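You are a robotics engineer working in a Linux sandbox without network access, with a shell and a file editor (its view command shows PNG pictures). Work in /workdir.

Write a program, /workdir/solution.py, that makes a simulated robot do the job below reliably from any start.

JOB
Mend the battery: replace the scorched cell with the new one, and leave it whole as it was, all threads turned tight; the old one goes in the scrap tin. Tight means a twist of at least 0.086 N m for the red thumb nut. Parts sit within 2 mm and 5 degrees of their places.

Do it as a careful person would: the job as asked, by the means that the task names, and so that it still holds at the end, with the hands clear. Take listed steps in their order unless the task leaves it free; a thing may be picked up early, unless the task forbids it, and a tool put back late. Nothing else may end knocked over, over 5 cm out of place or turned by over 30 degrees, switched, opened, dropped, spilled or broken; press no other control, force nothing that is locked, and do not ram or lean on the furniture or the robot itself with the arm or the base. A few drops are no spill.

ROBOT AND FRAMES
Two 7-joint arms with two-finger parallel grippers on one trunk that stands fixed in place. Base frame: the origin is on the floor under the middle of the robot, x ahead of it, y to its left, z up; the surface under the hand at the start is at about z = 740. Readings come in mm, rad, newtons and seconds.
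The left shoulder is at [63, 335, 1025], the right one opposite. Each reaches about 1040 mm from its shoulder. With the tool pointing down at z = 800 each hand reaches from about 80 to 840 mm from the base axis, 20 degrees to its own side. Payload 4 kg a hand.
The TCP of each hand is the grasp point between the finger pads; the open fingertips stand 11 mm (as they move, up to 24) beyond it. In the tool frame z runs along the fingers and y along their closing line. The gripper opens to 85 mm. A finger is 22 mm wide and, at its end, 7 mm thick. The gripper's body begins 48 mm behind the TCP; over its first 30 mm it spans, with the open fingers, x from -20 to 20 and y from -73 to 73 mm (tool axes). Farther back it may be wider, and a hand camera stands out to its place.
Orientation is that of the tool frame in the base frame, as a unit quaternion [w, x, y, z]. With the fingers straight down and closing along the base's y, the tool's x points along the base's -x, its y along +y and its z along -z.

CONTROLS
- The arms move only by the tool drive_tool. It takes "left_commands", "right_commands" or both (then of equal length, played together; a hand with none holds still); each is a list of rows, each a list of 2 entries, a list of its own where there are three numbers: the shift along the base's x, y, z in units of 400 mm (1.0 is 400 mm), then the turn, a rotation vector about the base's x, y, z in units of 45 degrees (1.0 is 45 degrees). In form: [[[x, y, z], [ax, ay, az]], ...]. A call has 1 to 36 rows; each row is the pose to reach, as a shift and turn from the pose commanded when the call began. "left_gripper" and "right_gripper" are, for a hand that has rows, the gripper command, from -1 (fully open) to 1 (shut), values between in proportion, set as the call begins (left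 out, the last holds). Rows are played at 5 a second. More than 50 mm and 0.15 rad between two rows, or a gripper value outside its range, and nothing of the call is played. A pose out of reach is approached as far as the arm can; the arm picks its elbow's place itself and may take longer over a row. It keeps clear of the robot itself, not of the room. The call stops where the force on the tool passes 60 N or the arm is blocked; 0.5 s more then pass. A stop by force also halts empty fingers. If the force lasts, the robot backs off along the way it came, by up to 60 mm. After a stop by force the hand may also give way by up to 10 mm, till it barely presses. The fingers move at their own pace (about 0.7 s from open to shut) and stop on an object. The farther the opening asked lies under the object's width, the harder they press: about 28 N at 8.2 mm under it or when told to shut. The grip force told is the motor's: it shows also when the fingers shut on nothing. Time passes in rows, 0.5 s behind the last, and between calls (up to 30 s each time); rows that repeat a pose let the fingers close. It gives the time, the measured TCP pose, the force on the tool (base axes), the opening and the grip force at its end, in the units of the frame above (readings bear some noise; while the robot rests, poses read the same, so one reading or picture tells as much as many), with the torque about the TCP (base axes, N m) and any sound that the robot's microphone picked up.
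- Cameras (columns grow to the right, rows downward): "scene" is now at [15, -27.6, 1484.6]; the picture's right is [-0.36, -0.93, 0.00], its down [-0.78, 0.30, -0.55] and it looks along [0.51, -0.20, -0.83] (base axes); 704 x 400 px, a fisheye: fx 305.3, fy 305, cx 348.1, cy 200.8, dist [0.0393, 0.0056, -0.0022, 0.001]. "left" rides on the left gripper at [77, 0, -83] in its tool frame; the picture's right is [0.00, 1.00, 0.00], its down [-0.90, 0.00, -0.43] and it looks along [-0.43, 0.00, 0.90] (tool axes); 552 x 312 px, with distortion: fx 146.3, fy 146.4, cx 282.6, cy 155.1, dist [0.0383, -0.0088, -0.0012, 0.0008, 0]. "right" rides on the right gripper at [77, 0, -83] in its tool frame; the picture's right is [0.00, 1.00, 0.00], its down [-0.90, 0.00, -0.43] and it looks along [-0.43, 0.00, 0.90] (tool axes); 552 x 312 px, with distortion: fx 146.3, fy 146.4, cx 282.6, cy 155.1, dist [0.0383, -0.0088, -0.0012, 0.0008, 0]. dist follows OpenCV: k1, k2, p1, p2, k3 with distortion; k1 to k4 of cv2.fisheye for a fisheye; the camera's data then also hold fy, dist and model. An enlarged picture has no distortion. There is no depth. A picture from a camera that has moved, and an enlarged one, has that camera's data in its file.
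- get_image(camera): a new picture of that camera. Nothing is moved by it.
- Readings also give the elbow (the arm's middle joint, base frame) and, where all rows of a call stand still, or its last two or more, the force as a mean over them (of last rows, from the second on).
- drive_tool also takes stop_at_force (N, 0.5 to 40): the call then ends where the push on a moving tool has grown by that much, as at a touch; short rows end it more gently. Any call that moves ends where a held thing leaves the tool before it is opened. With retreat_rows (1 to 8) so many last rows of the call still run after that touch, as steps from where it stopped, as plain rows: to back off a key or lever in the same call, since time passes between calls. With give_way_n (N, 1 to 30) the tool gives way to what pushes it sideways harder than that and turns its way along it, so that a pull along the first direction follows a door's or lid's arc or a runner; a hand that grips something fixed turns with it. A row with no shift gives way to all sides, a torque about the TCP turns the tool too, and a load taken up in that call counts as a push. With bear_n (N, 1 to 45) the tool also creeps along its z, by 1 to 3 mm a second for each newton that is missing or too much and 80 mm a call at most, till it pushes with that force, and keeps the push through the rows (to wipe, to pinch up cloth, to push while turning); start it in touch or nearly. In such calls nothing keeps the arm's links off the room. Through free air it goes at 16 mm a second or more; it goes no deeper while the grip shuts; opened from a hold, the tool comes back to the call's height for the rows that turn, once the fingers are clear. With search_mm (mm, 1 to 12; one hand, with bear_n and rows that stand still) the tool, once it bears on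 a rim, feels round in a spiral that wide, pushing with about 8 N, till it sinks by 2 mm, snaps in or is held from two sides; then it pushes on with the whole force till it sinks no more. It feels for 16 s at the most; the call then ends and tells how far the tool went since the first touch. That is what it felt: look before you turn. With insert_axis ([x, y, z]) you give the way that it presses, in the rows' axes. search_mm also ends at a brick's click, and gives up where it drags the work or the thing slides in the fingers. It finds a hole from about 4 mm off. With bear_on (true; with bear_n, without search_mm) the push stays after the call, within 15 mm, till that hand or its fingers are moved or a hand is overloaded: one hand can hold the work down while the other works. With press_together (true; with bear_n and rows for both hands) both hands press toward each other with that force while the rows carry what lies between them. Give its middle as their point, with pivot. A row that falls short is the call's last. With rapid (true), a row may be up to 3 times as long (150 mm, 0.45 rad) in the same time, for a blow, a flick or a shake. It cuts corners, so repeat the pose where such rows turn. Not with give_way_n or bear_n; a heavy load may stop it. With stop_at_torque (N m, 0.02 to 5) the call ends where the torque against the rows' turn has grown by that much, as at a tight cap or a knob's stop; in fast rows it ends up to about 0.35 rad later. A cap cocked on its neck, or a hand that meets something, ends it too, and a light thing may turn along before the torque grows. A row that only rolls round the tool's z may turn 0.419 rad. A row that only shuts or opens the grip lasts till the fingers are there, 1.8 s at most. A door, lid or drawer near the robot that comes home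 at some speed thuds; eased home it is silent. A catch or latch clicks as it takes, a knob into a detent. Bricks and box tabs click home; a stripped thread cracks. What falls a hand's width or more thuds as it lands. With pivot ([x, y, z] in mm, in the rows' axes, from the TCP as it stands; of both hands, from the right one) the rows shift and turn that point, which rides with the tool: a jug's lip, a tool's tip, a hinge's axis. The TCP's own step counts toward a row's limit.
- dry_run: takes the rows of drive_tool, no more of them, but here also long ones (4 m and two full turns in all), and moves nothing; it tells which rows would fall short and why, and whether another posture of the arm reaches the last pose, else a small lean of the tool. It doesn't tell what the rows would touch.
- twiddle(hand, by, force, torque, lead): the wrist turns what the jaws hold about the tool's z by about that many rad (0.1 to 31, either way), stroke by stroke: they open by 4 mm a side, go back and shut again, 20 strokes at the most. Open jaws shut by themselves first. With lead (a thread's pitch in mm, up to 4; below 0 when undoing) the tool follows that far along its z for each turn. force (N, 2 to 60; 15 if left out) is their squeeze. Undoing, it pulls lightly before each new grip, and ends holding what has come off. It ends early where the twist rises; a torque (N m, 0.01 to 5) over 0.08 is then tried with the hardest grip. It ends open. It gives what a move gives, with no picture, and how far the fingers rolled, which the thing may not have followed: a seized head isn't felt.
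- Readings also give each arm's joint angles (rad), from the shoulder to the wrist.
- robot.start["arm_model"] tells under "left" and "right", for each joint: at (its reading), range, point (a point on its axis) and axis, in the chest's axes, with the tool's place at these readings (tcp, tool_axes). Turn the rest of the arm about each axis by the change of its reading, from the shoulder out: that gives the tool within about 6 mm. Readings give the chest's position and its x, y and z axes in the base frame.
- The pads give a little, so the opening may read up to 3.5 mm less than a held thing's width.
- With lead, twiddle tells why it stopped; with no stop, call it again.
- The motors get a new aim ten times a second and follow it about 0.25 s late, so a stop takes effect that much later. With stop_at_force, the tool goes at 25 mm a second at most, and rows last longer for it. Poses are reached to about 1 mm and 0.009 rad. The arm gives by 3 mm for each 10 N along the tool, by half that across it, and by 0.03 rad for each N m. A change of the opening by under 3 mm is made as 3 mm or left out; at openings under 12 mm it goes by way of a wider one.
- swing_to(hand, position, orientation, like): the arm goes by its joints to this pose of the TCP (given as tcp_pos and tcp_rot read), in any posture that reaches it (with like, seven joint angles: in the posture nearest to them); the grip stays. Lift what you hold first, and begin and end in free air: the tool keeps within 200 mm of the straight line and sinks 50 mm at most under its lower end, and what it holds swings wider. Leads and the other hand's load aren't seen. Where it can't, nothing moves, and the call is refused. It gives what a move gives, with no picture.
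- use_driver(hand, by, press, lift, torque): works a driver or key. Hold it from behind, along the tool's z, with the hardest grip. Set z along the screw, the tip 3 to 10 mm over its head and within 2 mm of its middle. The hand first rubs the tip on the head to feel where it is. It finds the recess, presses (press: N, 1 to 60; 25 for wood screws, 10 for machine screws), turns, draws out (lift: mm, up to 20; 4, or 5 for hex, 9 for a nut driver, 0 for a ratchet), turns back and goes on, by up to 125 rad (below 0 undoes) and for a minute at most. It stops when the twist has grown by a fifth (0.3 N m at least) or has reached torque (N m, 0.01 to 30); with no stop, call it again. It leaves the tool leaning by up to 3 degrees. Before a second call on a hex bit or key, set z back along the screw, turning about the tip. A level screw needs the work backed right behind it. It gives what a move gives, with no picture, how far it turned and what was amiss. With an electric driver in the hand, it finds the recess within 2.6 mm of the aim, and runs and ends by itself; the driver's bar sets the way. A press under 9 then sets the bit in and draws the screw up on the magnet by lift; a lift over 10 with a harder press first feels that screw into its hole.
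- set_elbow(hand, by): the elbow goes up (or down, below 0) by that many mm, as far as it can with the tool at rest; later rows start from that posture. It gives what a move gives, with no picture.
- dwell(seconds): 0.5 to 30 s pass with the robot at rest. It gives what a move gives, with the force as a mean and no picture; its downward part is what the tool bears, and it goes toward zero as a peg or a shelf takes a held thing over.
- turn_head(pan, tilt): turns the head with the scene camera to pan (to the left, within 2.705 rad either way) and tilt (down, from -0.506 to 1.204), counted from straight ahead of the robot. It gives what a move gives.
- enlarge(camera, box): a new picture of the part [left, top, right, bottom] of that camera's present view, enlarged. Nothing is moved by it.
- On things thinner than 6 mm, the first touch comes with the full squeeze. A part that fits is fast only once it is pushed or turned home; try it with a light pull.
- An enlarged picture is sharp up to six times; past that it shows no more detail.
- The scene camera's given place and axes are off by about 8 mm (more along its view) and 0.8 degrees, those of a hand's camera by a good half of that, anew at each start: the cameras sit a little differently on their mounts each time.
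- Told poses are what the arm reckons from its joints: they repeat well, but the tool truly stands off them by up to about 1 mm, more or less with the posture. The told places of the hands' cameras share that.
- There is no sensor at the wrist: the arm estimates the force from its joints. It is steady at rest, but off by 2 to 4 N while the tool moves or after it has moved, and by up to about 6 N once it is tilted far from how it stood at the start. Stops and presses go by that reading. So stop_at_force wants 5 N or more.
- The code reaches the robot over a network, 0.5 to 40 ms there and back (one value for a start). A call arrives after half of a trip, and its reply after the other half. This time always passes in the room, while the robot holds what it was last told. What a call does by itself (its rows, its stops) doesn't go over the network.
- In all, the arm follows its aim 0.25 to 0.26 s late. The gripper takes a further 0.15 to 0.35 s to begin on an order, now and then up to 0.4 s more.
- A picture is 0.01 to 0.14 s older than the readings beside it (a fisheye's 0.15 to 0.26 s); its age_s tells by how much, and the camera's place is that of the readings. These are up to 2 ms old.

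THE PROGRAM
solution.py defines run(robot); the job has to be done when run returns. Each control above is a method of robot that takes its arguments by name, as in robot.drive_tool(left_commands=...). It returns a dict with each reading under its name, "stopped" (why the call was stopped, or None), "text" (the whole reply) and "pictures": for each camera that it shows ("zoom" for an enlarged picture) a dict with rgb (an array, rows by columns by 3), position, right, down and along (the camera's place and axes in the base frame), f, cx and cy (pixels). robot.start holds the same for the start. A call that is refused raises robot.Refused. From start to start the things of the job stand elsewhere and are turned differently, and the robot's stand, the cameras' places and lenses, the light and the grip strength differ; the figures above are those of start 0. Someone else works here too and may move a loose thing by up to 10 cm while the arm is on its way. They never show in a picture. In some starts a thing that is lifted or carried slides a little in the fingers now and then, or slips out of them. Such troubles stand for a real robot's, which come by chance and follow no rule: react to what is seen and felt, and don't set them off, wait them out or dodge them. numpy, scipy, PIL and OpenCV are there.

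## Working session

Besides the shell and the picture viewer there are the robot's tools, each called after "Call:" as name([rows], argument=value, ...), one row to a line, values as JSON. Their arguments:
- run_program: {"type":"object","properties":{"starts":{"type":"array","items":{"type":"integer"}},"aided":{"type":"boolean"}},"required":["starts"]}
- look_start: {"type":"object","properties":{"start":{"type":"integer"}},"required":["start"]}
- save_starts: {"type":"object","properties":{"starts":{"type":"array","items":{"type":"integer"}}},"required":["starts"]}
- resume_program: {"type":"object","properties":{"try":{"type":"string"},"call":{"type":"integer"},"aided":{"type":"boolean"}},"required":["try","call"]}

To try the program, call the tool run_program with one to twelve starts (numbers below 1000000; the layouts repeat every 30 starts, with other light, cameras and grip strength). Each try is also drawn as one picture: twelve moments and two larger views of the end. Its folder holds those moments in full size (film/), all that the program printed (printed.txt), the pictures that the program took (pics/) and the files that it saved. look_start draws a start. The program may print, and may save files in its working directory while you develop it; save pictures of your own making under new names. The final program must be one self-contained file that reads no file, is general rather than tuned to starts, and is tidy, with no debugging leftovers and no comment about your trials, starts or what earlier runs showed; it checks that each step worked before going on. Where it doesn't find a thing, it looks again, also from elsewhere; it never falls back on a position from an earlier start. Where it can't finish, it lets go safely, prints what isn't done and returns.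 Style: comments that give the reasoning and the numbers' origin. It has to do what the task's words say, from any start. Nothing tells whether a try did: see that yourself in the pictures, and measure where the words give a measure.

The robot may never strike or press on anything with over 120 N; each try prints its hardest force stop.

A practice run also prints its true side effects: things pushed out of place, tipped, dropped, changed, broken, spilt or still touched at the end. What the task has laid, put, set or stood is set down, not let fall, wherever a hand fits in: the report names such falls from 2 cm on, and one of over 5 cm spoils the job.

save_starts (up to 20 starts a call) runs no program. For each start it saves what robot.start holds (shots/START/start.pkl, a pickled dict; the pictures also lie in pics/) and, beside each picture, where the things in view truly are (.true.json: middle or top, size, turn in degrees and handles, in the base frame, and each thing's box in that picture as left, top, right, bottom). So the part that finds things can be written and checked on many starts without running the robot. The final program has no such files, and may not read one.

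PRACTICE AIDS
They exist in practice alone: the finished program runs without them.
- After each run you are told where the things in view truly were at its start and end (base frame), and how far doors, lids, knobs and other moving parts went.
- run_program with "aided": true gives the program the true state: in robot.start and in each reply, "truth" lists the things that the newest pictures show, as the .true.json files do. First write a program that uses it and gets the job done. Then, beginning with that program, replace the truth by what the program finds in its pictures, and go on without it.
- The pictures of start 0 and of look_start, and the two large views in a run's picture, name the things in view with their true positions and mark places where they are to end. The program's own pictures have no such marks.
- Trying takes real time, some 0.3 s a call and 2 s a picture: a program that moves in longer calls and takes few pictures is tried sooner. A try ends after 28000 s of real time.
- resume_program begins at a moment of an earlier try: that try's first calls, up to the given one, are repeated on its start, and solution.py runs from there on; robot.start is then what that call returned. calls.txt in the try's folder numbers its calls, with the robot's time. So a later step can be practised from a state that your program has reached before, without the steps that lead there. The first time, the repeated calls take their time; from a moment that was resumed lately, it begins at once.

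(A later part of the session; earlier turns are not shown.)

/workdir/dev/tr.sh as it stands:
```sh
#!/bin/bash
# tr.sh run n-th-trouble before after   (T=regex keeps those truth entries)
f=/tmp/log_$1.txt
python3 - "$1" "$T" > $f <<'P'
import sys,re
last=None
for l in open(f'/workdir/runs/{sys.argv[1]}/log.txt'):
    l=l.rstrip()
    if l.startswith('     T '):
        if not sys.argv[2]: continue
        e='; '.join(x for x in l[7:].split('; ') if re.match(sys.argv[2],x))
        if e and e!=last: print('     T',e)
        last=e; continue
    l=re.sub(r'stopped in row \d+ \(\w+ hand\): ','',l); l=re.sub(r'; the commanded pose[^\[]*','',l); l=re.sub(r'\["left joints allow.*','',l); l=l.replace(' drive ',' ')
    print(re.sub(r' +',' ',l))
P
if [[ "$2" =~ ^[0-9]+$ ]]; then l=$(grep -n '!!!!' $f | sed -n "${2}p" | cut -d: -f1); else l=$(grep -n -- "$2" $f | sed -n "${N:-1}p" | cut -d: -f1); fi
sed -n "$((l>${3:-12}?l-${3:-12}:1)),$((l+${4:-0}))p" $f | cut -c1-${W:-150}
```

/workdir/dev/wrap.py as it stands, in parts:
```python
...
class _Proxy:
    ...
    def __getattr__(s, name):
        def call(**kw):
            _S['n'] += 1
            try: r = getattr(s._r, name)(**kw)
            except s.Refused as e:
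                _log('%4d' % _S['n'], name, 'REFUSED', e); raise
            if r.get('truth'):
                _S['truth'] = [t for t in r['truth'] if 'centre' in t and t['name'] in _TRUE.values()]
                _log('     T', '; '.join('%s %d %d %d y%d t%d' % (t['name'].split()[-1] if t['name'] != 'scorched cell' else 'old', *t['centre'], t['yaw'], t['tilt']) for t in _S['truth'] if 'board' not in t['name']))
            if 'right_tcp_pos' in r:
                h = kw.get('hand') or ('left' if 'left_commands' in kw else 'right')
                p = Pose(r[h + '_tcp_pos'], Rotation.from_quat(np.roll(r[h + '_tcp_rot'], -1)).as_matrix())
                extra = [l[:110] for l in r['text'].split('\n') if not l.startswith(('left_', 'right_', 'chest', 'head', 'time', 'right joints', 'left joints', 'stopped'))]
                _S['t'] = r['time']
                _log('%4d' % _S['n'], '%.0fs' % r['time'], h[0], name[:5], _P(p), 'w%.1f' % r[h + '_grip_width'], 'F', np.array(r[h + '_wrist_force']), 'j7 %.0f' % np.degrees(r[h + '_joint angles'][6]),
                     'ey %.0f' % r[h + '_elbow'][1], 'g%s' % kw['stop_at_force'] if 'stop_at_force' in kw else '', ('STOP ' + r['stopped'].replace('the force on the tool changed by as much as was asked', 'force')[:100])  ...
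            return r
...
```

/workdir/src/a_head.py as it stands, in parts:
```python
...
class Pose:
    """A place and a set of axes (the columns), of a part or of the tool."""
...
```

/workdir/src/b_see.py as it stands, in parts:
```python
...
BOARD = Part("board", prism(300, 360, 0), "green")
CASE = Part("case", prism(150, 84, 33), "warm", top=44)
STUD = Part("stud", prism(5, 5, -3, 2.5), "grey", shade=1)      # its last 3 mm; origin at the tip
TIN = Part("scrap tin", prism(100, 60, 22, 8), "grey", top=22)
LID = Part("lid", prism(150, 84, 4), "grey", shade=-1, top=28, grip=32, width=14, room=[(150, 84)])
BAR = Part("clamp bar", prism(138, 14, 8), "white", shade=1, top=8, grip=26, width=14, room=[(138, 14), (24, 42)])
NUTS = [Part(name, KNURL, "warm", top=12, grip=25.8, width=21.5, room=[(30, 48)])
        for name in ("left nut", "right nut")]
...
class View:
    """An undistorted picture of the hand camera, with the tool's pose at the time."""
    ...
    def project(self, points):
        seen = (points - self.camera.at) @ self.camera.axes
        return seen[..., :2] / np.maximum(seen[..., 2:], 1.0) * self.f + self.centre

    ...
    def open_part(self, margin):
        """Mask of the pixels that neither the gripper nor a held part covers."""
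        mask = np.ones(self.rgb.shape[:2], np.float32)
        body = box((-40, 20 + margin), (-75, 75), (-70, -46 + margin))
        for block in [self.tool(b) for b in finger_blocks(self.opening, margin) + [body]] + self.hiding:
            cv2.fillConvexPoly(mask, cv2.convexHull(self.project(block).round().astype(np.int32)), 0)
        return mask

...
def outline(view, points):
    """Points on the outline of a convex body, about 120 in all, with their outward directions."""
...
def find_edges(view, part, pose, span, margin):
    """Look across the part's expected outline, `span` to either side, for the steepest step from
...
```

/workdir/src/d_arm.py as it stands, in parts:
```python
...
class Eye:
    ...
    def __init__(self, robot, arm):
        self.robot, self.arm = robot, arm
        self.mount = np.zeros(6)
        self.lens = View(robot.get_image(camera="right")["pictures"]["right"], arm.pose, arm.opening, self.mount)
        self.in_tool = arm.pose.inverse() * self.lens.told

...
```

```bash
cd /workdir; python3 - <<'E'
import pickle,collections,numpy as np,glob
Q=collections.defaultdict(list)
for f in glob.glob('runs/019_*/fits.pkl'):
    for d in pickle.load(open(f,'rb')): Q[d['part'].replace('left ','').replace('right ',''),tuple(d['slack']),d['span']].append(d['q'])
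for k,v in sorted(Q.items()): print(k,len(v),np.percentile(v,[0,10,50,100]).round(2))
E
W=130 dev/tr.sh 019_start8 "fit the new cell attempt 0" 0 70 | grep -v "^ *[0-9]* [0-9]*s r" ; echo; W=130 dev/tr.sh 019_start27 "fit the new cell attempt 0" 0 50 | grep -v "^ *[0-9]* [0-9]*s r.* $"
```

```text
('board', (30, 30, 0, 0, 0, 30), 12) 39 [0.44 0.58 0.71 0.92]
('case', (30, 30, 0, 0, 0, 30), 12) 26 [0.92 0.94 0.99 0.99]
('lid', (30, 30, 0, 0, 0, 30), 4) 12 [0.84 0.9  0.96 1.  ]
('lid', (30, 30, 0, 0, 0, 30), 12) 18 [0.69 0.76 0.83 0.98]
('lid', (30, 30, 0, 0, 0, 30), 14) 6 [0.44 0.45 0.48 0.82]
('new cell', (10, 1, 2, 0, 4, 1), 6) 3 [0.76 0.77 0.77 0.95]
('new cell', (30, 30, 0, 0, 0, 30), 12) 5 [0.66 0.72 0.82 0.84]
('new cell', (30, 30, 10, 0, 10, 30), 8) 5 [0.74 0.76 0.8  0.81]
('nut', (30, 30, 0, 0, 0, 0), 4) 169 [0.6  0.77 0.88 0.99]
('nut', (30, 30, 0, 0, 0, 0), 12) 12 [0.55 0.58 0.74 0.92]
('scorched cell', (10, 1, 2, 0, 4, 1), 6) 6 [0.13 0.23 0.5  0.86]
('scorched cell', (30, 30, 0, 0, 0, 30), 12) 3 [0.62 0.64 0.72 0.78]
('scorched cell', (30, 30, 10, 0, 10, 30), 8) 3 [0.73 0.74 0.74 0.78]
('scrap tin', (30, 30, 0, 0, 0, 30), 12) 31 [0.31 0.41 0.56 0.76]
==== 6 fit the new cell attempt 0 call 361 t 673.3
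 > survey
 fit board [363, 365] 520.5 -492.1 750.0 y-1.1 t0.0 d [-0.4 0.3 0. ] q0.68
 > find new cell
 fit new cell [367] 671.2 -334.7 759.0 y-15.9 t0.0 d [-3.1 0.6 0. ] q0.80
 fit new cell [367, 369] 672.1 -335.0 759.5 y-16.0 t0.8 d [ 0.9 -0.1 0.5] q0.81
 < find 672.1 -335.0 759.5 y164.0 t0.8
 > pick new cell 672.1 -335.0 759.5 y164.0 t0.8 672.2 -335.0 774.3 y74.0 t0.8 66.0
 > parking new cell -0.5 0.0 15.8 y-89.8 t0.3
 < parking 566.0 -600.0 759.0 y-139.8 t0.0
 > put_down 566.0 -600.0 759.0 y-139.8 t0.0
 > lower 566.0 -600.0 759.0 y-139.8 t0.0
 < lower 0.7260246884895878
 off [0. 0.1 0.7]
 > find new cell
 fit new cell [385] 565.3 -599.9 759.0 y-140.0 t0.0 d [ 0.6 -0.4 0. ] q0.84
 fit new cell [385, 387] 564.6 -600.5 760.0 y-140.0 t0.2 d [ 0.9 -0. 1. ] q0.81
 < find 564.6 -600.5 760.0 y-140.0 t0.2
 > pick new cell 564.6 -600.5 760.0 y-140.0 t0.2 564.7 -600.4 779.0 y40.0 t0.2 18.3
 > find case
 fit case [396] 465.2 -514.5 750.0 y-79.2 t0.0 d [2.7 0.8 0. ] q0.98
 < find 465.2 -514.5 750.0 y-79.2 t0.0
 > check_grasp
 fit new cell [397] 461.5 -510.7 836.4 y9.6 t3.1 d [-1.7 0.8 -0. ] q0.95
 grasp [-2.2 -0.8 18.8] [0.2 2.7 0.2]
 > lower 465.2 -514.5 765.0 y10.8 t0.0
 < lower 0.43116426866720303
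 off [ 0.1 -0.2 0.4]
!!!! TROUBLE 407 fit the new cell the new cell does not sit in its clips
 > free_hands

==== 6 fit the new cell attempt 0 call 329 t 619.1
 > survey
 330 622s r 539.3 -438.8 1018.9 y90.2 t0.1 w85.1 F [1. 0.2 2.1] j7 -68 ey -329
 332 624s r 538.5 -580.3 1020.4 y89.7 t0.2 w85.1 F [ 1.8 -0.3 1.6] j7 -53 ey -396
 fit board [331, 333] 499.8 -540.2 750.0 y-4.1 t0.0 d [-0. -1.7 0. ] q0.78
 > find new cell
 334 627s r 674.1 -441.3 855.3 y100.1 t0.1 w40.3 F [1.1 0.4 0.9] j7 -60 ey -346
 fit new cell [335] 678.8 -450.7 759.0 y-81.5 t0.0 d [9.4 3.2 0. ] q0.66
 336 628s r 605.1 -452.5 856.7 y100.1 t0.5 w40.3 F [-0.3 0.9 4.4] j7 -55 ey -348
 fit new cell [335, 337] 678.0 -444.8 748.9 y-81.6 t0.4 d [ -5.9 0.1 -10.1] q0.74
 < find 678.0 -444.8 748.9 y-81.6 t0.4
 > pick new cell 678.0 -444.8 748.9 y-81.6 t0.4 678.0 -444.9 763.8 y8.4 t0.4 66.0
 338 631s r 677.7 -444.6 856.0 y8.4 t0.2 w74.2 F [2. 1.3 2.1] j7 -142 ey -302
 339 635s r 678.4 -445.3 773.8 y8.5 t0.2 w74.2 F [ 2.1 -0.2 3. ] j7 -140 ey -302 g9.0
 340 637s r 677.7 -444.9 763.8 y8.5 t0.7 w74.2 F [1.1 1.3 1.6] j7 -140 ey -305 g9.0
 341 639s r 677.7 -444.8 764.3 y8.5 t0.7 w65.3 F [1.1 1.2 1.9] j7 -140 ey -305
 342 642s r 677.6 -444.8 787.7 y8.5 t0.7 w65.3 F [0.6 1. 0.4] j7 -140 ey -304
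 343 643s r 677.8 -445.2 855.9 y8.4 t0.7 w65.3 F [1.3 0.3 2. ] j7 -142 ey -306
 > parking new cell -0.3 0.0 15.4 y90.1 t0.3
 < parking 380.0 -606.0 759.0 y-100.7 t0.0
 > put_down 380.0 -606.0 759.0 y-100.7 t0.0
 > lower 380.0 -606.0 759.0 y-100.7 t0.0
 344 646s r 379.3 -605.9 856.2 y-10.8 t0.6 w65.3 F [1. 0.3 0.5] j7 -118 ey -375
 345 649s r 379.8 -606.2 785.9 y-10.7 t0.3 w65.3 F [1.3 0.6 1.4] j7 -110 ey -404 g9.0
 346 650s r 379.8 -605.8 783.6 y-10.2 t0.3 w65.3 F [ 0.2 -0.9 1.5] j7 -110 ey -405 g9.0
 347 652s r 380.0 -606.1 780.0 y-10.7 t0.3 w65.3 F [ 0.1 -1.6 0.8] j7 -110 ey -406 g9.0
 348 654s r 379.6 -606.3 774.3 y-10.7 t0.4 w65.3 F [ 0.9 -0.2 4. ] j7 -110 ey -409 g9.0 STOP force
 349 655s r 379.4 -606.5 774.1 y-10.7 t0.7 w65.3 F [ 0.3 -1.1 3.1] j7 -109 ey -411 g9.0 STOP force
 < lower -0.2653823298697944
 off [-0.3 -0.4 -0.3]
 350 656s r 379.6 -605.6 774.4 y-10.6 t0.7 w73.9 F [ 1.6 -0.5 1.8] j7 -109 ey -410
 351 658s r 379.8 -605.6 855.5 y-10.2 t0.3 w73.9 F [ 0.5 -1.3 2.1] j7 -116 ey -375
 > find new cell
 352 661s r 379.7 -606.3 856.3 y79.0 t0.3 w40.0 F [1.3 2.7 1.7] j7 -44 ey -420
 fit new cell [353] 380.3 -606.5 759.0 y-100.9 t0.0 d [-0. 0.6 0. ] q0.82
 354 662s r 448.5 -619.4 855.8 y79.4 t0.2 w39.7 F [0.6 1.1 2.4] j7 -48 ey -428
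 fit new cell [353, 355] 380.4 -607.0 760.1 y-100.5 t0.8 d [0.5 0.2 1.1] q0.80
 < find 380.4 -607.0 760.1 y-100.5 t0.8
 > pick new cell 380.4 -607.0 760.1 y-100.5 t0.8 380.4 -606.8 779.1 y79.5 t0.8 18.3
 356 663s r 380.4 -607.3 855.5 y79.3 t0.7 w26.9 F [ 2.3 -0.6 1. ] j7 -44 ey -420
 357 666s r 380.3 -606.5 789.1 y79.4 t0.8 w26.9 F [0.2 0.4 2.5] j7 -40 ey -449 g9.0
 358 668s r 380.5 -607.1 779.2 y79.5 t1.1 w26.9 F [ 0.2 -0.7 2.5] j7 -40 ey -453 g9.0
 359 670s r 380.5 -607.1 779.4 y79.5 t1.2 w17.9 F [ 0.7 -1. 3.2] j7 -40 ey -452
 360 672s r 380.4 -606.9 803.3 y79.5 t1.1 w17.9 F [0.2 0. 1.4] j7 -41 ey -440
 361 674s r 380.4 -607.1 856.2 y79.5 t1.2 w17.9 F [1.9 0.2 1.6] j7 -44 ey -417
 362 677s r 437.5 -466.9 856.2 y169.3 t0.1 w17.9 F [ 0.5 -0.3 2.9] j7 10 ey -401
 > find case
 363 678s r 437.8 -468.1 855.7 y169.3 t0.2 w17.9 F [ 0.6 -0.1 2.5] j7 10 ey -401
 fit case [364] 436.8 -470.3 750.0 y-100.7 t0.0 d [2.9 0.1 0. ] q0.96
 < find 436.8 -470.3 750.0 y-100.7 t0.0
 > check_grasp
```

```bash
cd /workdir; cat > dev/rep.py <<'E'
import pickle, sys, time, glob, json, re, os
for _f in sorted(glob.glob('/workdir/src/[a-c]_*.py')): exec(open(_f).read())
np.set_printoptions(precision=2,suppress=True,linewidth=200)
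ALL={p.name:p for p in (BOARD,CASE,STUD,TIN,LID,BAR,*NUTS,*CELLS)}
_M={}
def picfile(run,call):
    if run not in _M:
        calls=[int(l.split()[0]) for l in open(f'/workdir/runs/{run}/calls.txt') if l.split() and l.split()[-1] in('enlarge','get_image')]
        files=sorted((f for f in glob.glob(f'/workdir/runs/{run}/pics/*.png') if not os.path.basename(f).startswith('000')),key=lambda f:int(os.path.basename(f).split('_')[0]))
        _M[run]=dict(zip(calls[::-1],files[::-1]))
    return _M[run][call]
def view(run,rec):
    call,at,axes,opening,mount,hiding=rec
    f=picfile(run,call); p=json.load(open(f[:-3]+'json')); p['rgb']=cv2.imread(f)[:,:,::-1]
    v=View(p,Pose(at,axes),opening,mount); v.hiding=hiding; v.call=call; return v
def fits(pattern,part,test=lambda d:True):
    for f in sorted(glob.glob(f'/workdir/runs/{pattern}/fits.pkl')):
        run=f.split('/')[-2]
        for d in pickle.load(open(f,'rb')):
            if part in d['part'] and test(d):
                yield dict(d,run=run,part=ALL[d['part']],guess=Pose(*d['guess']),pose=Pose(*d['pose']),views=[view(run,r) for r in d['views']])
def draw(v,items,text='',margin=1.5):
    im=v.rgb[:,:,::-1].clip(0,255).astype(np.uint8).copy()
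    m=v.open_part(margin); cs,_=cv2.findContours((m<.5).astype(np.uint8),cv2.RETR_LIST,cv2.CHAIN_APPROX_NONE); cv2.drawContours(im,cs,-1,(255,0,255),1)
    for part,pose in items:
        e=find_edges(v,part,pose,1.2,margin)
        for u in v.project(outline(v,pose(part.points))[0]): cv2.circle(im,tuple(int(a) for a in u.round()),1,(255,255,0),-1)
        for u in e[2]: cv2.circle(im,tuple(int(a) for a in u.round()),1,(0,255,255),-1)
    cv2.putText(im,text,(3,16),cv2.FONT_HERSHEY_SIMPLEX,0.55,(0,255,255),1)
    return im
def mont(ims,cols,scale=1,out='/workdir/v/a.png'):
    ims=[cv2.resize(cv2.resize(i,(552,312)),None,fx=scale,fy=scale,interpolation=cv2.INTER_AREA) for i in ims]
    while len(ims)%cols: ims.append(np.zeros_like(ims[0]))
    cv2.imwrite(out,np.vstack([np.hstack(ims[i:i+cols]) for i in range(0,len(ims),cols)]))
def show(F,cols=3,scale=0.85):
    mont([draw(d['views'][0],[(d['part'],d['pose'])],'%s %d q%.2f'%(d['run'],d['views'][0].call,d['q'])) for d in F],cols,scale)
E
python3 - <<'E'
exec(open('/workdir/dev/rep.py').read())
F=list(fits('019_*','new cell',lambda d:d['span']==6))+list(fits('019_*','new cell',lambda d:d['span']==8))[:3]
T=sorted(fits('019_*','tin'),key=lambda d:d['q'])
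F+=[T[0],T[4],T[15]]+list(fits('019_*','scorched',lambda d:d['span']==6))[:3]
show(F)
E
```

```text
Traceback (most recent call last):
  File "<stdin>", line 3, in <module>
  File "<string>", line 21, in fits
  File "<string>", line 14, in view
  File "<string>", line 11, in picfile
KeyError: 267
```

View /workdir/v/a.png

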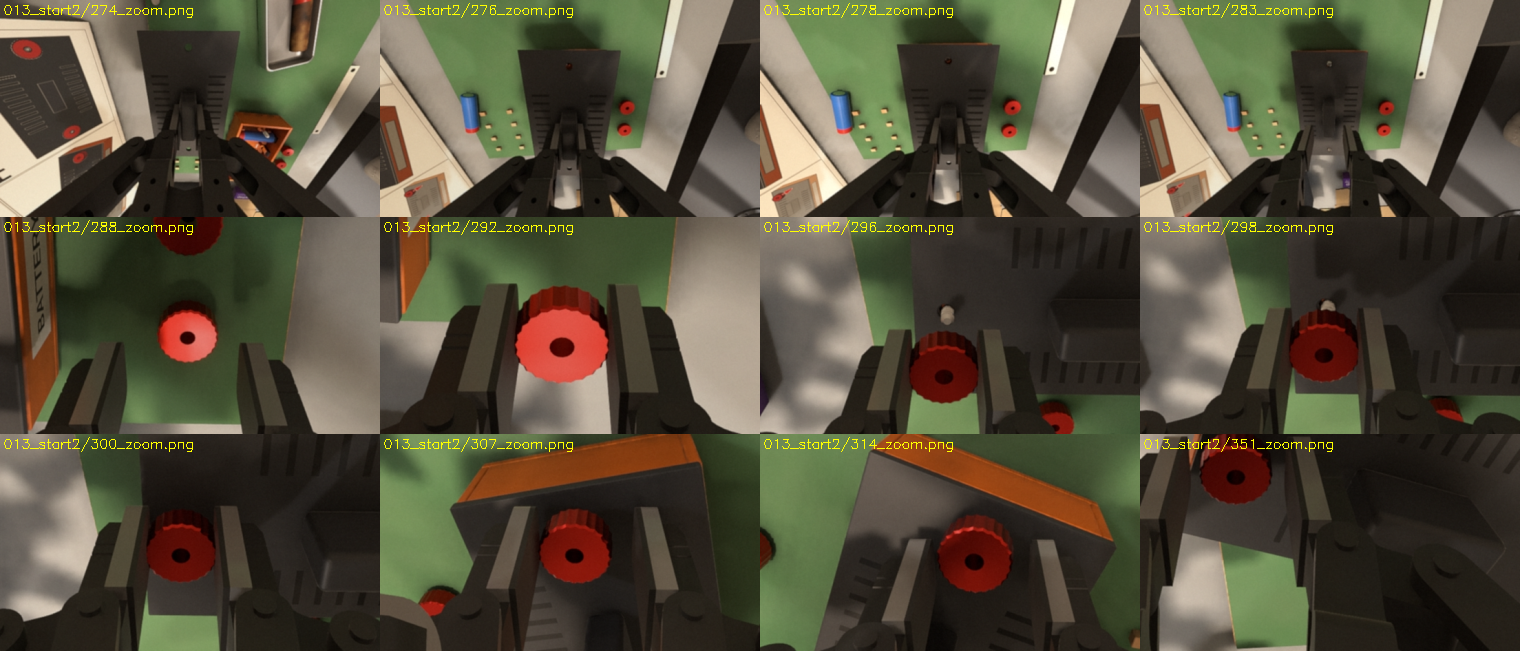

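```bash
cd /workdir; grep -c "enlarge\|get_image" runs/019_start7/calls.txt; ls runs/019_start7/pics/*.png | wc -l; ls runs/019_start7/pics/*.png | xargs -n1 basename | sort -n | tr '\n' ' ' | cut -c1-900; echo; grep "enlarge\|get_image" runs/019_start7/calls.txt | cut -d' ' -f1 | tr '\n' ' ' | cut -c1-500; head -3 runs/019_start7/calls.txt
```

```text
75
78
000_left.png 000_right.png 000_scene.png 001_right.png 006_zoom.png 008_zoom.png 010_zoom.png 013_zoom.png 015_zoom.png 018_zoom.png 021_zoom.png 024_zoom.png 026_zoom.png 028_zoom.png 033_zoom.png 041_zoom.png 049_zoom.png 057_zoom.png 065_zoom.png 073_zoom.png 081_zoom.png 088_zoom.png 096_zoom.png 103_zoom.png 111_zoom.png 118_zoom.png 125_zoom.png 130_zoom.png 132_zoom.png 145_zoom.png 147_zoom.png 149_zoom.png 152_zoom.png 157_zoom.png 164_zoom.png 171_zoom.png 178_zoom.png 184_zoom.png 191_zoom.png 198_zoom.png 205_zoom.png 211_zoom.png 218_zoom.png 225_zoom.png 231_zoom.png 238_zoom.png 243_zoom.png 245_zoom.png 257_zoom.png 259_zoom.png 261_zoom.png 279_zoom.png 281_zoom.png 283_zoom.png 300_zoom.png 302_zoom.png 320_zoom.png 322_zoom.png 338_zoom.png 340_zoom.png 342_zoom.png 350_zoom.png 352_zoom.png 354_zoom.png 363_zoom.png 365_zoom.png 367_zoom.png 376_zoom.png 379_zoom.png 

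1 5 7 9 11 13 15 18 20 22 24 28 34 40 46 52 58 64 70 76 82 88 94 100 105 107 118 120 122 124 129 135 141 147 153 159 165 171 177 183 189 195 201 206 208 219 221 223 239 241 243 259 261 277 279 294 296 298 306 308 310 318 320 322 331 333 335 342 344 354 356 358 360 369 370 
1 0.1 s get_image
2 1.6 s drive_tool
3 3.0 s drive_tool
```

```bash
cd /workdir; sed -i "s/_log('%4d' % _S\['n'\], name, 'REFUSED', e); raise/_log('!!!! REFUSED', _S['n'], name, e); _S['n'] -= 1; raise/" dev/wrap.py
python3 - <<'E'
exec(open('/workdir/dev/rep.py').read())
F=list(fits('019_*','new cell',lambda d:d['span']==6))+list(fits('019_*','new cell',lambda d:d['span']==8))[:3]
T=sorted(fits('019_*[478]','tin'),key=lambda d:d['q'])
F+=[T[0],T[4],T[15]]+list(fits('019_*','scorched',lambda d:d['span']==6))[:3]
show(F)
E
```

```text
(no output)
```

View /workdir/v/a.png

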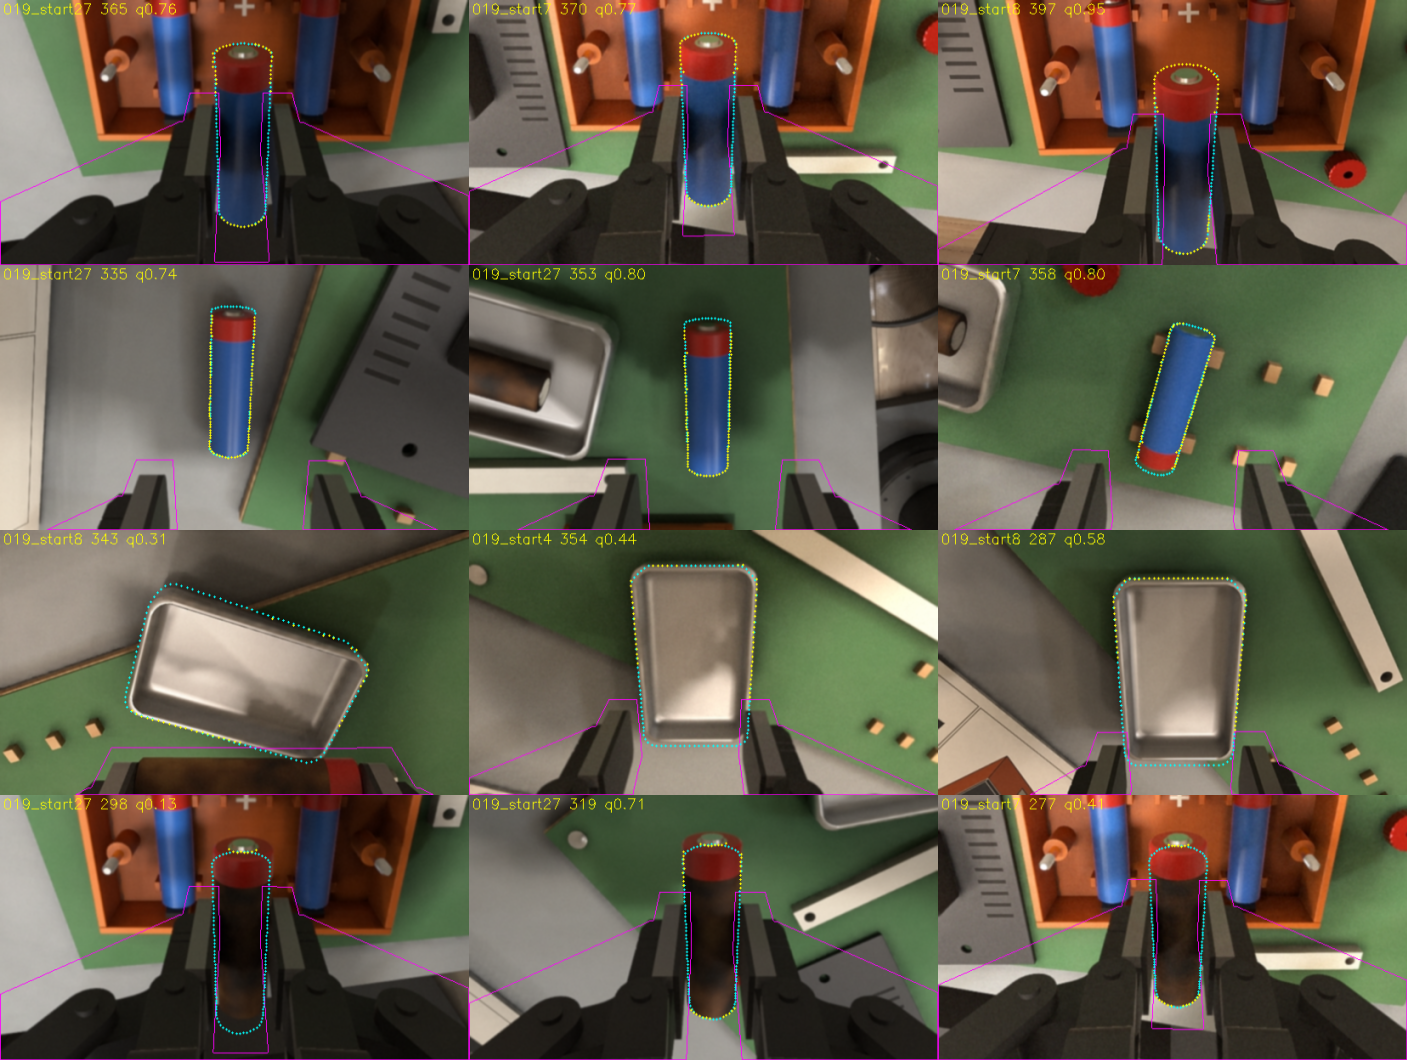

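```bash
cd /workdir && wc -l src/*.py && cat src/a_head.py src/b_see.py
```

```text
  128 src/a_head.py
  212 src/b_see.py
  146 src/c_map.py
  128 src/d_arm.py
  232 src/e_job.py
  325 src/f_steps.py
 1171 total
"""Mend the battery: open the case, swap the scorched cell for the new one, close it tight.

The right hand does the work and its camera does all the seeing; the left hand holds the case
down while the old cell is pulled out. Lengths are in mm, angles in degrees unless said otherwise.
"""
from functools import partial

import cv2
import numpy as np
from scipy.optimize import least_squares
from scipy.spatial.transform import Rotation

# Heights in the base frame, from the bench and the sizes of the parts.
TABLE_Z = 740.0
BOARD_Z = 750.0                 # the green kit board is 10 thick
PEG_Z = BOARD_Z + 6             # the wooden pegs on it
FEEDER_Z = TABLE_Z + 76         # the dark label feeder left of the board
CELL_Z = BOARD_Z + 15           # axis of a cell in its slot
BAR_Z = BOARD_Z + 25            # underside of the clamp bar on its posts
RIM_Z = BOARD_Z + 33            # rim of the case, underside of the lid
LID_TOP_Z = RIM_Z + 4
STUD_Z = BOARD_Z + 44           # tips of the two threaded studs
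SAFE_Z = FEEDER_Z + 40          # TCP height at which fingers and any held part pass over everything

STUDS = (-62.0, 62.0)           # along the case, from its middle
SLOTS = (-36.0, 0.0, 36.0)
PITCH = 0.8                     # M5 thread
ATTEMPTS = 5                    # at each step
UP = np.array([0.0, 0.0, 1.0])


class Trouble(Exception):
    """A step did not work and could not be put right."""


# ---------------------------------------------------------------- geometry

def turned(vector):
    """Rotation matrix of a rotation vector in rad."""
    return Rotation.from_rotvec(vector).as_matrix()


def about(axis, degrees):
    return turned(np.radians(degrees) * np.asarray(axis, float))


def wrap(degrees, period=360):
    return (degrees + period / 2) % period - period / 2


class Pose:
    """A place and a set of axes (the columns), of a part or of the tool."""

    def __init__(self, at, axes):
        self.at = np.array(at, float)
        self.axes = np.array(axes, float)

    @staticmethod
    def flat(x, y, z, yaw):
        return Pose([x, y, z], about(UP, yaw))

    def __call__(self, points):
        return np.asarray(points, float) @ self.axes.T + self.at

    def __mul__(self, other):
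        return Pose(self(other.at), self.axes @ other.axes)

    def inverse(self):
        return Pose(-self.at @ self.axes, self.axes.T)

    def shifted(self, by):
        return Pose(self.at + by, self.axes)

    def raised(self, by):
        return self.shifted(by * UP)

    @property
    def yaw(self):
        """Heading of the y axis less 90 degrees: the tool and a flat part both read plainly."""
        return np.degrees(np.arctan2(-self.axes[0, 1], self.axes[1, 1]))

    @property
    def tilt(self):
        return np.degrees(np.arccos(min(1.0, abs(self.axes[2, 2]))))


HALF_TURN = Pose.flat(0, 0, 0, 180)


def apart(one, other):
    """Distance between two poses, seen from above."""
    return np.linalg.norm((one.at - other.at)[:2])


def hand_down(x, y, z, yaw):
    """Tool pointing straight down. At yaw 0 the camera is on the robot's side, at 90 on the right."""
    return Pose([x, y, z], about(UP, yaw) @ np.diag([-1.0, 1.0, -1.0]))


def box(xs, ys, zs):
    return np.array([[x, y, z] for x in xs for y in ys for z in zs], float)


def prism(length, width, height, corner=0.0):
    """Points that span an upright body with rounded corners, its foot's middle at the origin."""
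    angle = np.radians(np.arange(7.5, 360, 15))
    round_ = np.stack([np.cos(angle), np.sin(angle)], 1)
    ring = np.unique(np.sign(round_) * [length / 2 - corner, width / 2 - corner] + corner * round_, axis=0)
    return np.array([[x, y, z] for x, y in ring for z in (0.0, height)])


def tip_reach(opening):
    """How far the fingertips stand beyond the TCP: 11 when open, 24 when shut (links 57 long)."""
    return np.sqrt(57.15 ** 2 - (opening / 2 - 5) ** 2) - 32.1


def finger_blocks(opening, margin=0.0):
    """Convex blocks (tool frame) that cover each finger: its pad, then the links up to the body."""
    inner, tip, m = opening / 2, tip_reach(opening), margin
    blocks = []
    for side in (-1, 1):
        pad = box((-11 - m, 11 + m), (inner - m, inner + 7 + m), (tip + m, tip - 38))
        links = np.vstack([box((-11 - m, 11 + m), (inner - m, inner + 8 + m), (tip - 16,)),
                           box((-16 - m, 16 + m), (inner - m, inner + 26 + m), (tip - 46,)),
                           box((-20 - m, 20 + m), (inner - m, 66 + opening / 12 + m), (-52,))])
        blocks += [pad * [1, side, 1], links * [1, side, 1]]
    return blocks


# ---------------------------------------------------------------- seeing

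def colours(rgb):
    """Colour classes of pixels. Differences are taken per unit of brightness, so shade does not
    matter; each bound lies between what the parts and their surroundings give in any light."""
    r, g, b = rgb[..., 0], rgb[..., 1], rgb[..., 2]
    total = r + g + b + 30
    green = g - np.maximum(r, b) > 0.015 * total
    blue = (b - r > 0.05 * total) & (g > r) & ~green
    warm = r - g > 0.14 * total
    red = (r - g > 0.25 * total) & (g - b < 0.22 * (r - b))
    grey = ~(green | blue | warm)
    return dict(green=green, blue=blue, warm=warm, red=red, grey=grey, cell=blue | red,
                white=grey & (total > 330), burnt=warm | (grey & (total < 230)))


class Part:
    """A part: the convex body that the camera sees, its colour class, and whether it is lighter
    (shade 1) or darker (-1) than other things of that class. `grip` is the height of the TCP over
    its origin, `width` its width between the fingers, `room` the rectangles it needs to be parked."""

    def __init__(self, name, points, colour, shade=0, top=0.0, foot=0.0, grip=0.0, width=0.0, room=()):
        self.name, self.points, self.colour, self.shade = name, points, colour, shade
        self.top, self.foot, self.grip, self.width, self.room = top, foot, grip, width, room
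        self.size = np.ptp(points, axis=0)
        self.middle = (points.max(0) + points.min(0)) / 2

    def hand(self, pose):
        """The tool's pose for the usual grip: x along the part's x, fingers closing along its y."""
        return pose * Pose([0, 0, self.grip], np.diag([1.0, -1.0, -1.0]))


# Origins lie in the middle of the underside; a cell's is its centre, with x toward the red + end.
# The grip heights keep the fingertips (24.3 beyond the TCP) 1.5 to 3.7 over what the part rests on.
ROD = prism(18, 18, 65, 9)[:, [2, 0, 1]] - [32.5, 0, 0]
KNURL = prism(21.7, 21.7, 7.8, 10.85) + [0, 0, 4]       # the nut's disc stands on a 4 high collar
BOARD = Part("board", prism(300, 360, 0), "green")
CASE = Part("case", prism(150, 84, 33), "warm", top=44)
STUD = Part("stud", prism(5, 5, -3, 2.5), "grey", shade=1)      # its last 3 mm; origin at the tip
TIN = Part("scrap tin", prism(100, 60, 22, 8), "grey", top=22)
LID = Part("lid", prism(150, 84, 4), "grey", shade=-1, top=28, grip=32, width=14, room=[(150, 84)])
BAR = Part("clamp bar", prism(138, 14, 8), "white", shade=1, top=8, grip=26, width=14, room=[(138, 14), (24, 42)])
NUTS = [Part(name, KNURL, "warm", top=12, grip=25.8, width=21.5, room=[(30, 48)])
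        for name in ("left nut", "right nut")]
NEW_CELL, OLD_CELL = CELLS = [Part(name, ROD, colour, top=9, foot=-9, grip=19, width=18.3, room=[(95, 42)])
                              for name, colour in (("new cell", "cell"), ("scorched cell", "burnt"))]


class View:
    """An undistorted picture of the hand camera, with the tool's pose at the time."""

    def __init__(self, picture, tool, opening, mount):
        self.rgb = cv2.GaussianBlur(picture["rgb"].astype(np.float32), (0, 0), 0.8)
        self.told = Pose(picture["position"], np.array([picture[k] for k in ("right", "down", "along")]).T)
        self.f, self.centre = picture["f"], np.array([picture["cx"], picture["cy"]])
        self.tool, self.opening = tool, opening
        self.hiding = []            # point sets of bodies that stand in front, such as a held part
        self.remount(mount)

    def remount(self, mount):
        """Correct the camera's told pose by its error on the mount (shift and turn, tool axes)."""
        axes = self.tool.axes
        self.camera = Pose(self.told.at + axes @ mount[:3], turned(axes @ mount[3:]) @ self.told.axes)

    def project(self, points):
        seen = (points - self.camera.at) @ self.camera.axes
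        return seen[..., :2] / np.maximum(seen[..., 2:], 1.0) * self.f + self.centre

    def depth(self, points):
        return (points - self.camera.at) @ self.camera.axes[:, 2]

    def open_part(self, margin):
        """Mask of the pixels that neither the gripper nor a held part covers."""
        mask = np.ones(self.rgb.shape[:2], np.float32)
        body = box((-40, 20 + margin), (-75, 75), (-70, -46 + margin))
        for block in [self.tool(b) for b in finger_blocks(self.opening, margin) + [body]] + self.hiding:
            cv2.fillConvexPoly(mask, cv2.convexHull(self.project(block).round().astype(np.int32)), 0)
        return mask

    def sample(self, image, pixels):
        pixels = pixels.astype(np.float32)
        return cv2.remap(image, pixels[..., 0], pixels[..., 1], cv2.INTER_LINEAR, borderValue=0)

    def along_top(self, cell, start, end):
        """Colours on a strip along the top of a cell, between two places on its axis."""
        strip = box(np.linspace(start, end, 12), (-4, -2, 0, 2, 4), (8,))
        return self.sample(self.rgb, self.project(cell(strip))[None])[0]

    def red_end_first(self, cell):
        """The cell's pose, turned so that x points to its red cap, the last 10 of the + end."""
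        back, front = (self.along_top(cell, end - 3, end + 3) for end in (-27.5, 27.5))
        redness = [np.median((rgb[:, 0] - rgb[:, 1]) / (rgb.sum(1) + 30)) for rgb in (back, front)]
        return cell if redness[1] > redness[0] else cell * HALF_TURN


def outline(view, points):
    """Points on the outline of a convex body, about 120 in all, with their outward directions."""
    pixels = view.project(points)
    order = cv2.convexHull(pixels.astype(np.float32), returnPoints=False)[:, 0]
    ahead = np.roll(order, -1)
    sides = pixels[ahead] - pixels[order]
    lengths = np.linalg.norm(sides, axis=1)
    ends = np.cumsum(lengths)
    way = (np.arange(120) + 0.5) / 120 * ends[-1]
    side = np.searchsorted(ends, way)
    back = ((ends[side] - way) / lengths[side])[:, None]
    on_body = points[ahead[side]] * (1 - back) + points[order[side]] * back
    normals = sides[side][:, ::-1] * [1, -1] / lengths[side][:, None]
    normals *= np.sign(np.sum(normals * (view.project(on_body) - pixels.mean(0)), axis=1))[:, None]
    return on_body, normals


def find_edges(view, part, pose, span, margin):
    """Look across the part's expected outline, `span` to either side, for the steepest step from
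    its colour to another. Gives the outline points that have one (part frame), their outward
    directions, the pixels found, and how many outline points were in plain view."""
    points, normals = outline(view, pose(part.points))
    pixels = view.project(points)
    half = int(np.clip(span * view.f / np.median(view.depth(points)), 2, 60)) + 3
    steps = np.arange(-half, half + 1)
    lines = pixels[:, None] + steps[None, :, None] * normals[:, None]
    rgb = view.sample(view.rgb, lines)
    free = view.sample(view.open_part(margin), lines) > 0.99
    inside = colours(rgb)[part.colour]
    light = np.log(rgb.sum(2) + 30)
    leaves = inside[:, :-4] & (~inside[:, 4:] | (part.shade * (light[:, :-4] - light[:, 4:]) > 0.3))
    slope = np.linalg.norm(rgb[:, 2:] - rgb[:, :-2], axis=2)[:, 1:-1]
    plain = free[:, :-4] & free[:, 4:]
    peak = (slope >= np.roll(slope, 1, 1)) & (slope >= np.roll(slope, -1, 1))
    score = (slope * (peak & plain & leaves))[:, 1:-1]
    best = score.argmax(1) + 1
    row = np.arange(len(points))
    left, top, right = slope[row, best - 1], slope[row, best], slope[row, best + 1]
    offset = steps[best + 2] + (left - right) / np.minimum(2 * (left - 2 * top + right), -1e-6)
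    visible = plain[:, half - 2]
    found = visible & (score.max(1) > 6)        # grain alone gives steps of 2 to 4 grey levels
    return (pose.inverse()(points[found]), normals[found],
            (pixels + offset[:, None] * normals)[found], visible.sum())


def misfit(view, pose, edges):
    """Distances in mm between the posed outline and the edges found."""
    local, normals, pixels, _ = edges
    points = pose(local)
    return np.sum((view.project(points) - pixels) * normals, axis=1) * view.depth(points) / view.f


def nudged(pose, step):
    return pose * Pose(step[:3], turned(np.radians(step[3:])))


# How far a pose may stray from its first guess: along and about the part's x, y, z (0: not at all).
FLAT = (30, 30, 0, 0, 0, 30)
ROUND = (30, 30, 0, 0, 0, 0)
LYING = (30, 30, 10, 0, 10, 30)
GRIPPED = (10, 1, 2, 0, 4, 1)       # flat pads leave it free to slide and swing between them


def agreement(part, pose, views):
    """The share of the part's visible outline that lies on an edge in the views."""
    edges = [find_edges(v, part, pose, 1.2, 1.5) for v in views]
    hits = sum(np.sum(np.abs(misfit(v, pose, e)) < 0.4 + 0.7 * v.depth(pose.at) / v.f)
               for v, e in zip(views, edges))
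    return hits / max(sum(e[3] for e in edges), 30 * len(views))


def fit(part, guess, views, slack, span):
    """Move a pose until the part's outline lies on the edges in the views, looking for them first
    within `span` and then ever closer. Gives the pose and its agreement."""
    slack = np.array(slack, float)
    free = slack > 0
    step = np.zeros(6)
    for width in [span, span] + [w for w in (5.0, 2.5, 1.2) if w < span] + [1.2]:
        edges = [find_edges(v, part, nudged(guess, step), width, 1.5) for v in views]

        def residuals(values):
            step[free] = values
            pose = nudged(guess, step)
            # The guess weighs as much as one edge point that is good to 0.5 mm.
            return np.concatenate([misfit(v, pose, e) for v, e in zip(views, edges)]
                                  + [0.5 * values / slack[free]])

        step[free] = least_squares(residuals, step[free], loss="cauchy", f_scale=width / 4, max_nfev=12).x
    pose = nudged(guess, step)
    return pose, agreement(part, pose, views)


def fit_mount(views, lid):
    """The camera's error on its mount, from views of the closed case taken with the hand turned
    and raised: only the true mount lets one lid and its two nuts explain them all."""
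    def bodies(values):
        pose = nudged(lid, [values[6], values[7], 0, 0, 0, values[8]])
        return [(LID, pose)] + [(NUTS[i], pose * Pose.flat(*values[9 + 2 * i:11 + 2 * i] + [stud, 0], 4, 0))
                                for i, stud in enumerate(STUDS)]

    def residuals(values):
        mount = np.r_[values[:3], np.radians(values[3:6])]
        out = [values * 0.5 / ([5] * 3 + [0.5] * 3 + [30] * 3 + [1] * 4)]
        for view, found in zip(views, edges):
            view.remount(mount)
            out += [misfit(view, pose, e) * (1 if part is LID else 0.5)
                    for (part, pose), e in zip(bodies(values), found)]
        return np.concatenate(out)

    values = np.zeros(13)
    for width in (14.0, 9.0, 5.0, 2.5, 1.2):
        edges = [[find_edges(v, part, pose, width, 1 + width / 2) for part, pose in bodies(values)] for v in views]
        values = least_squares(residuals, values, loss="cauchy", f_scale=width / 4, max_nfev=15).x
        errors = np.abs(residuals(values)[13:])
    return np.r_[values[:3], np.radians(values[3:6])], bodies(values)[0][1], np.median(errors)
```

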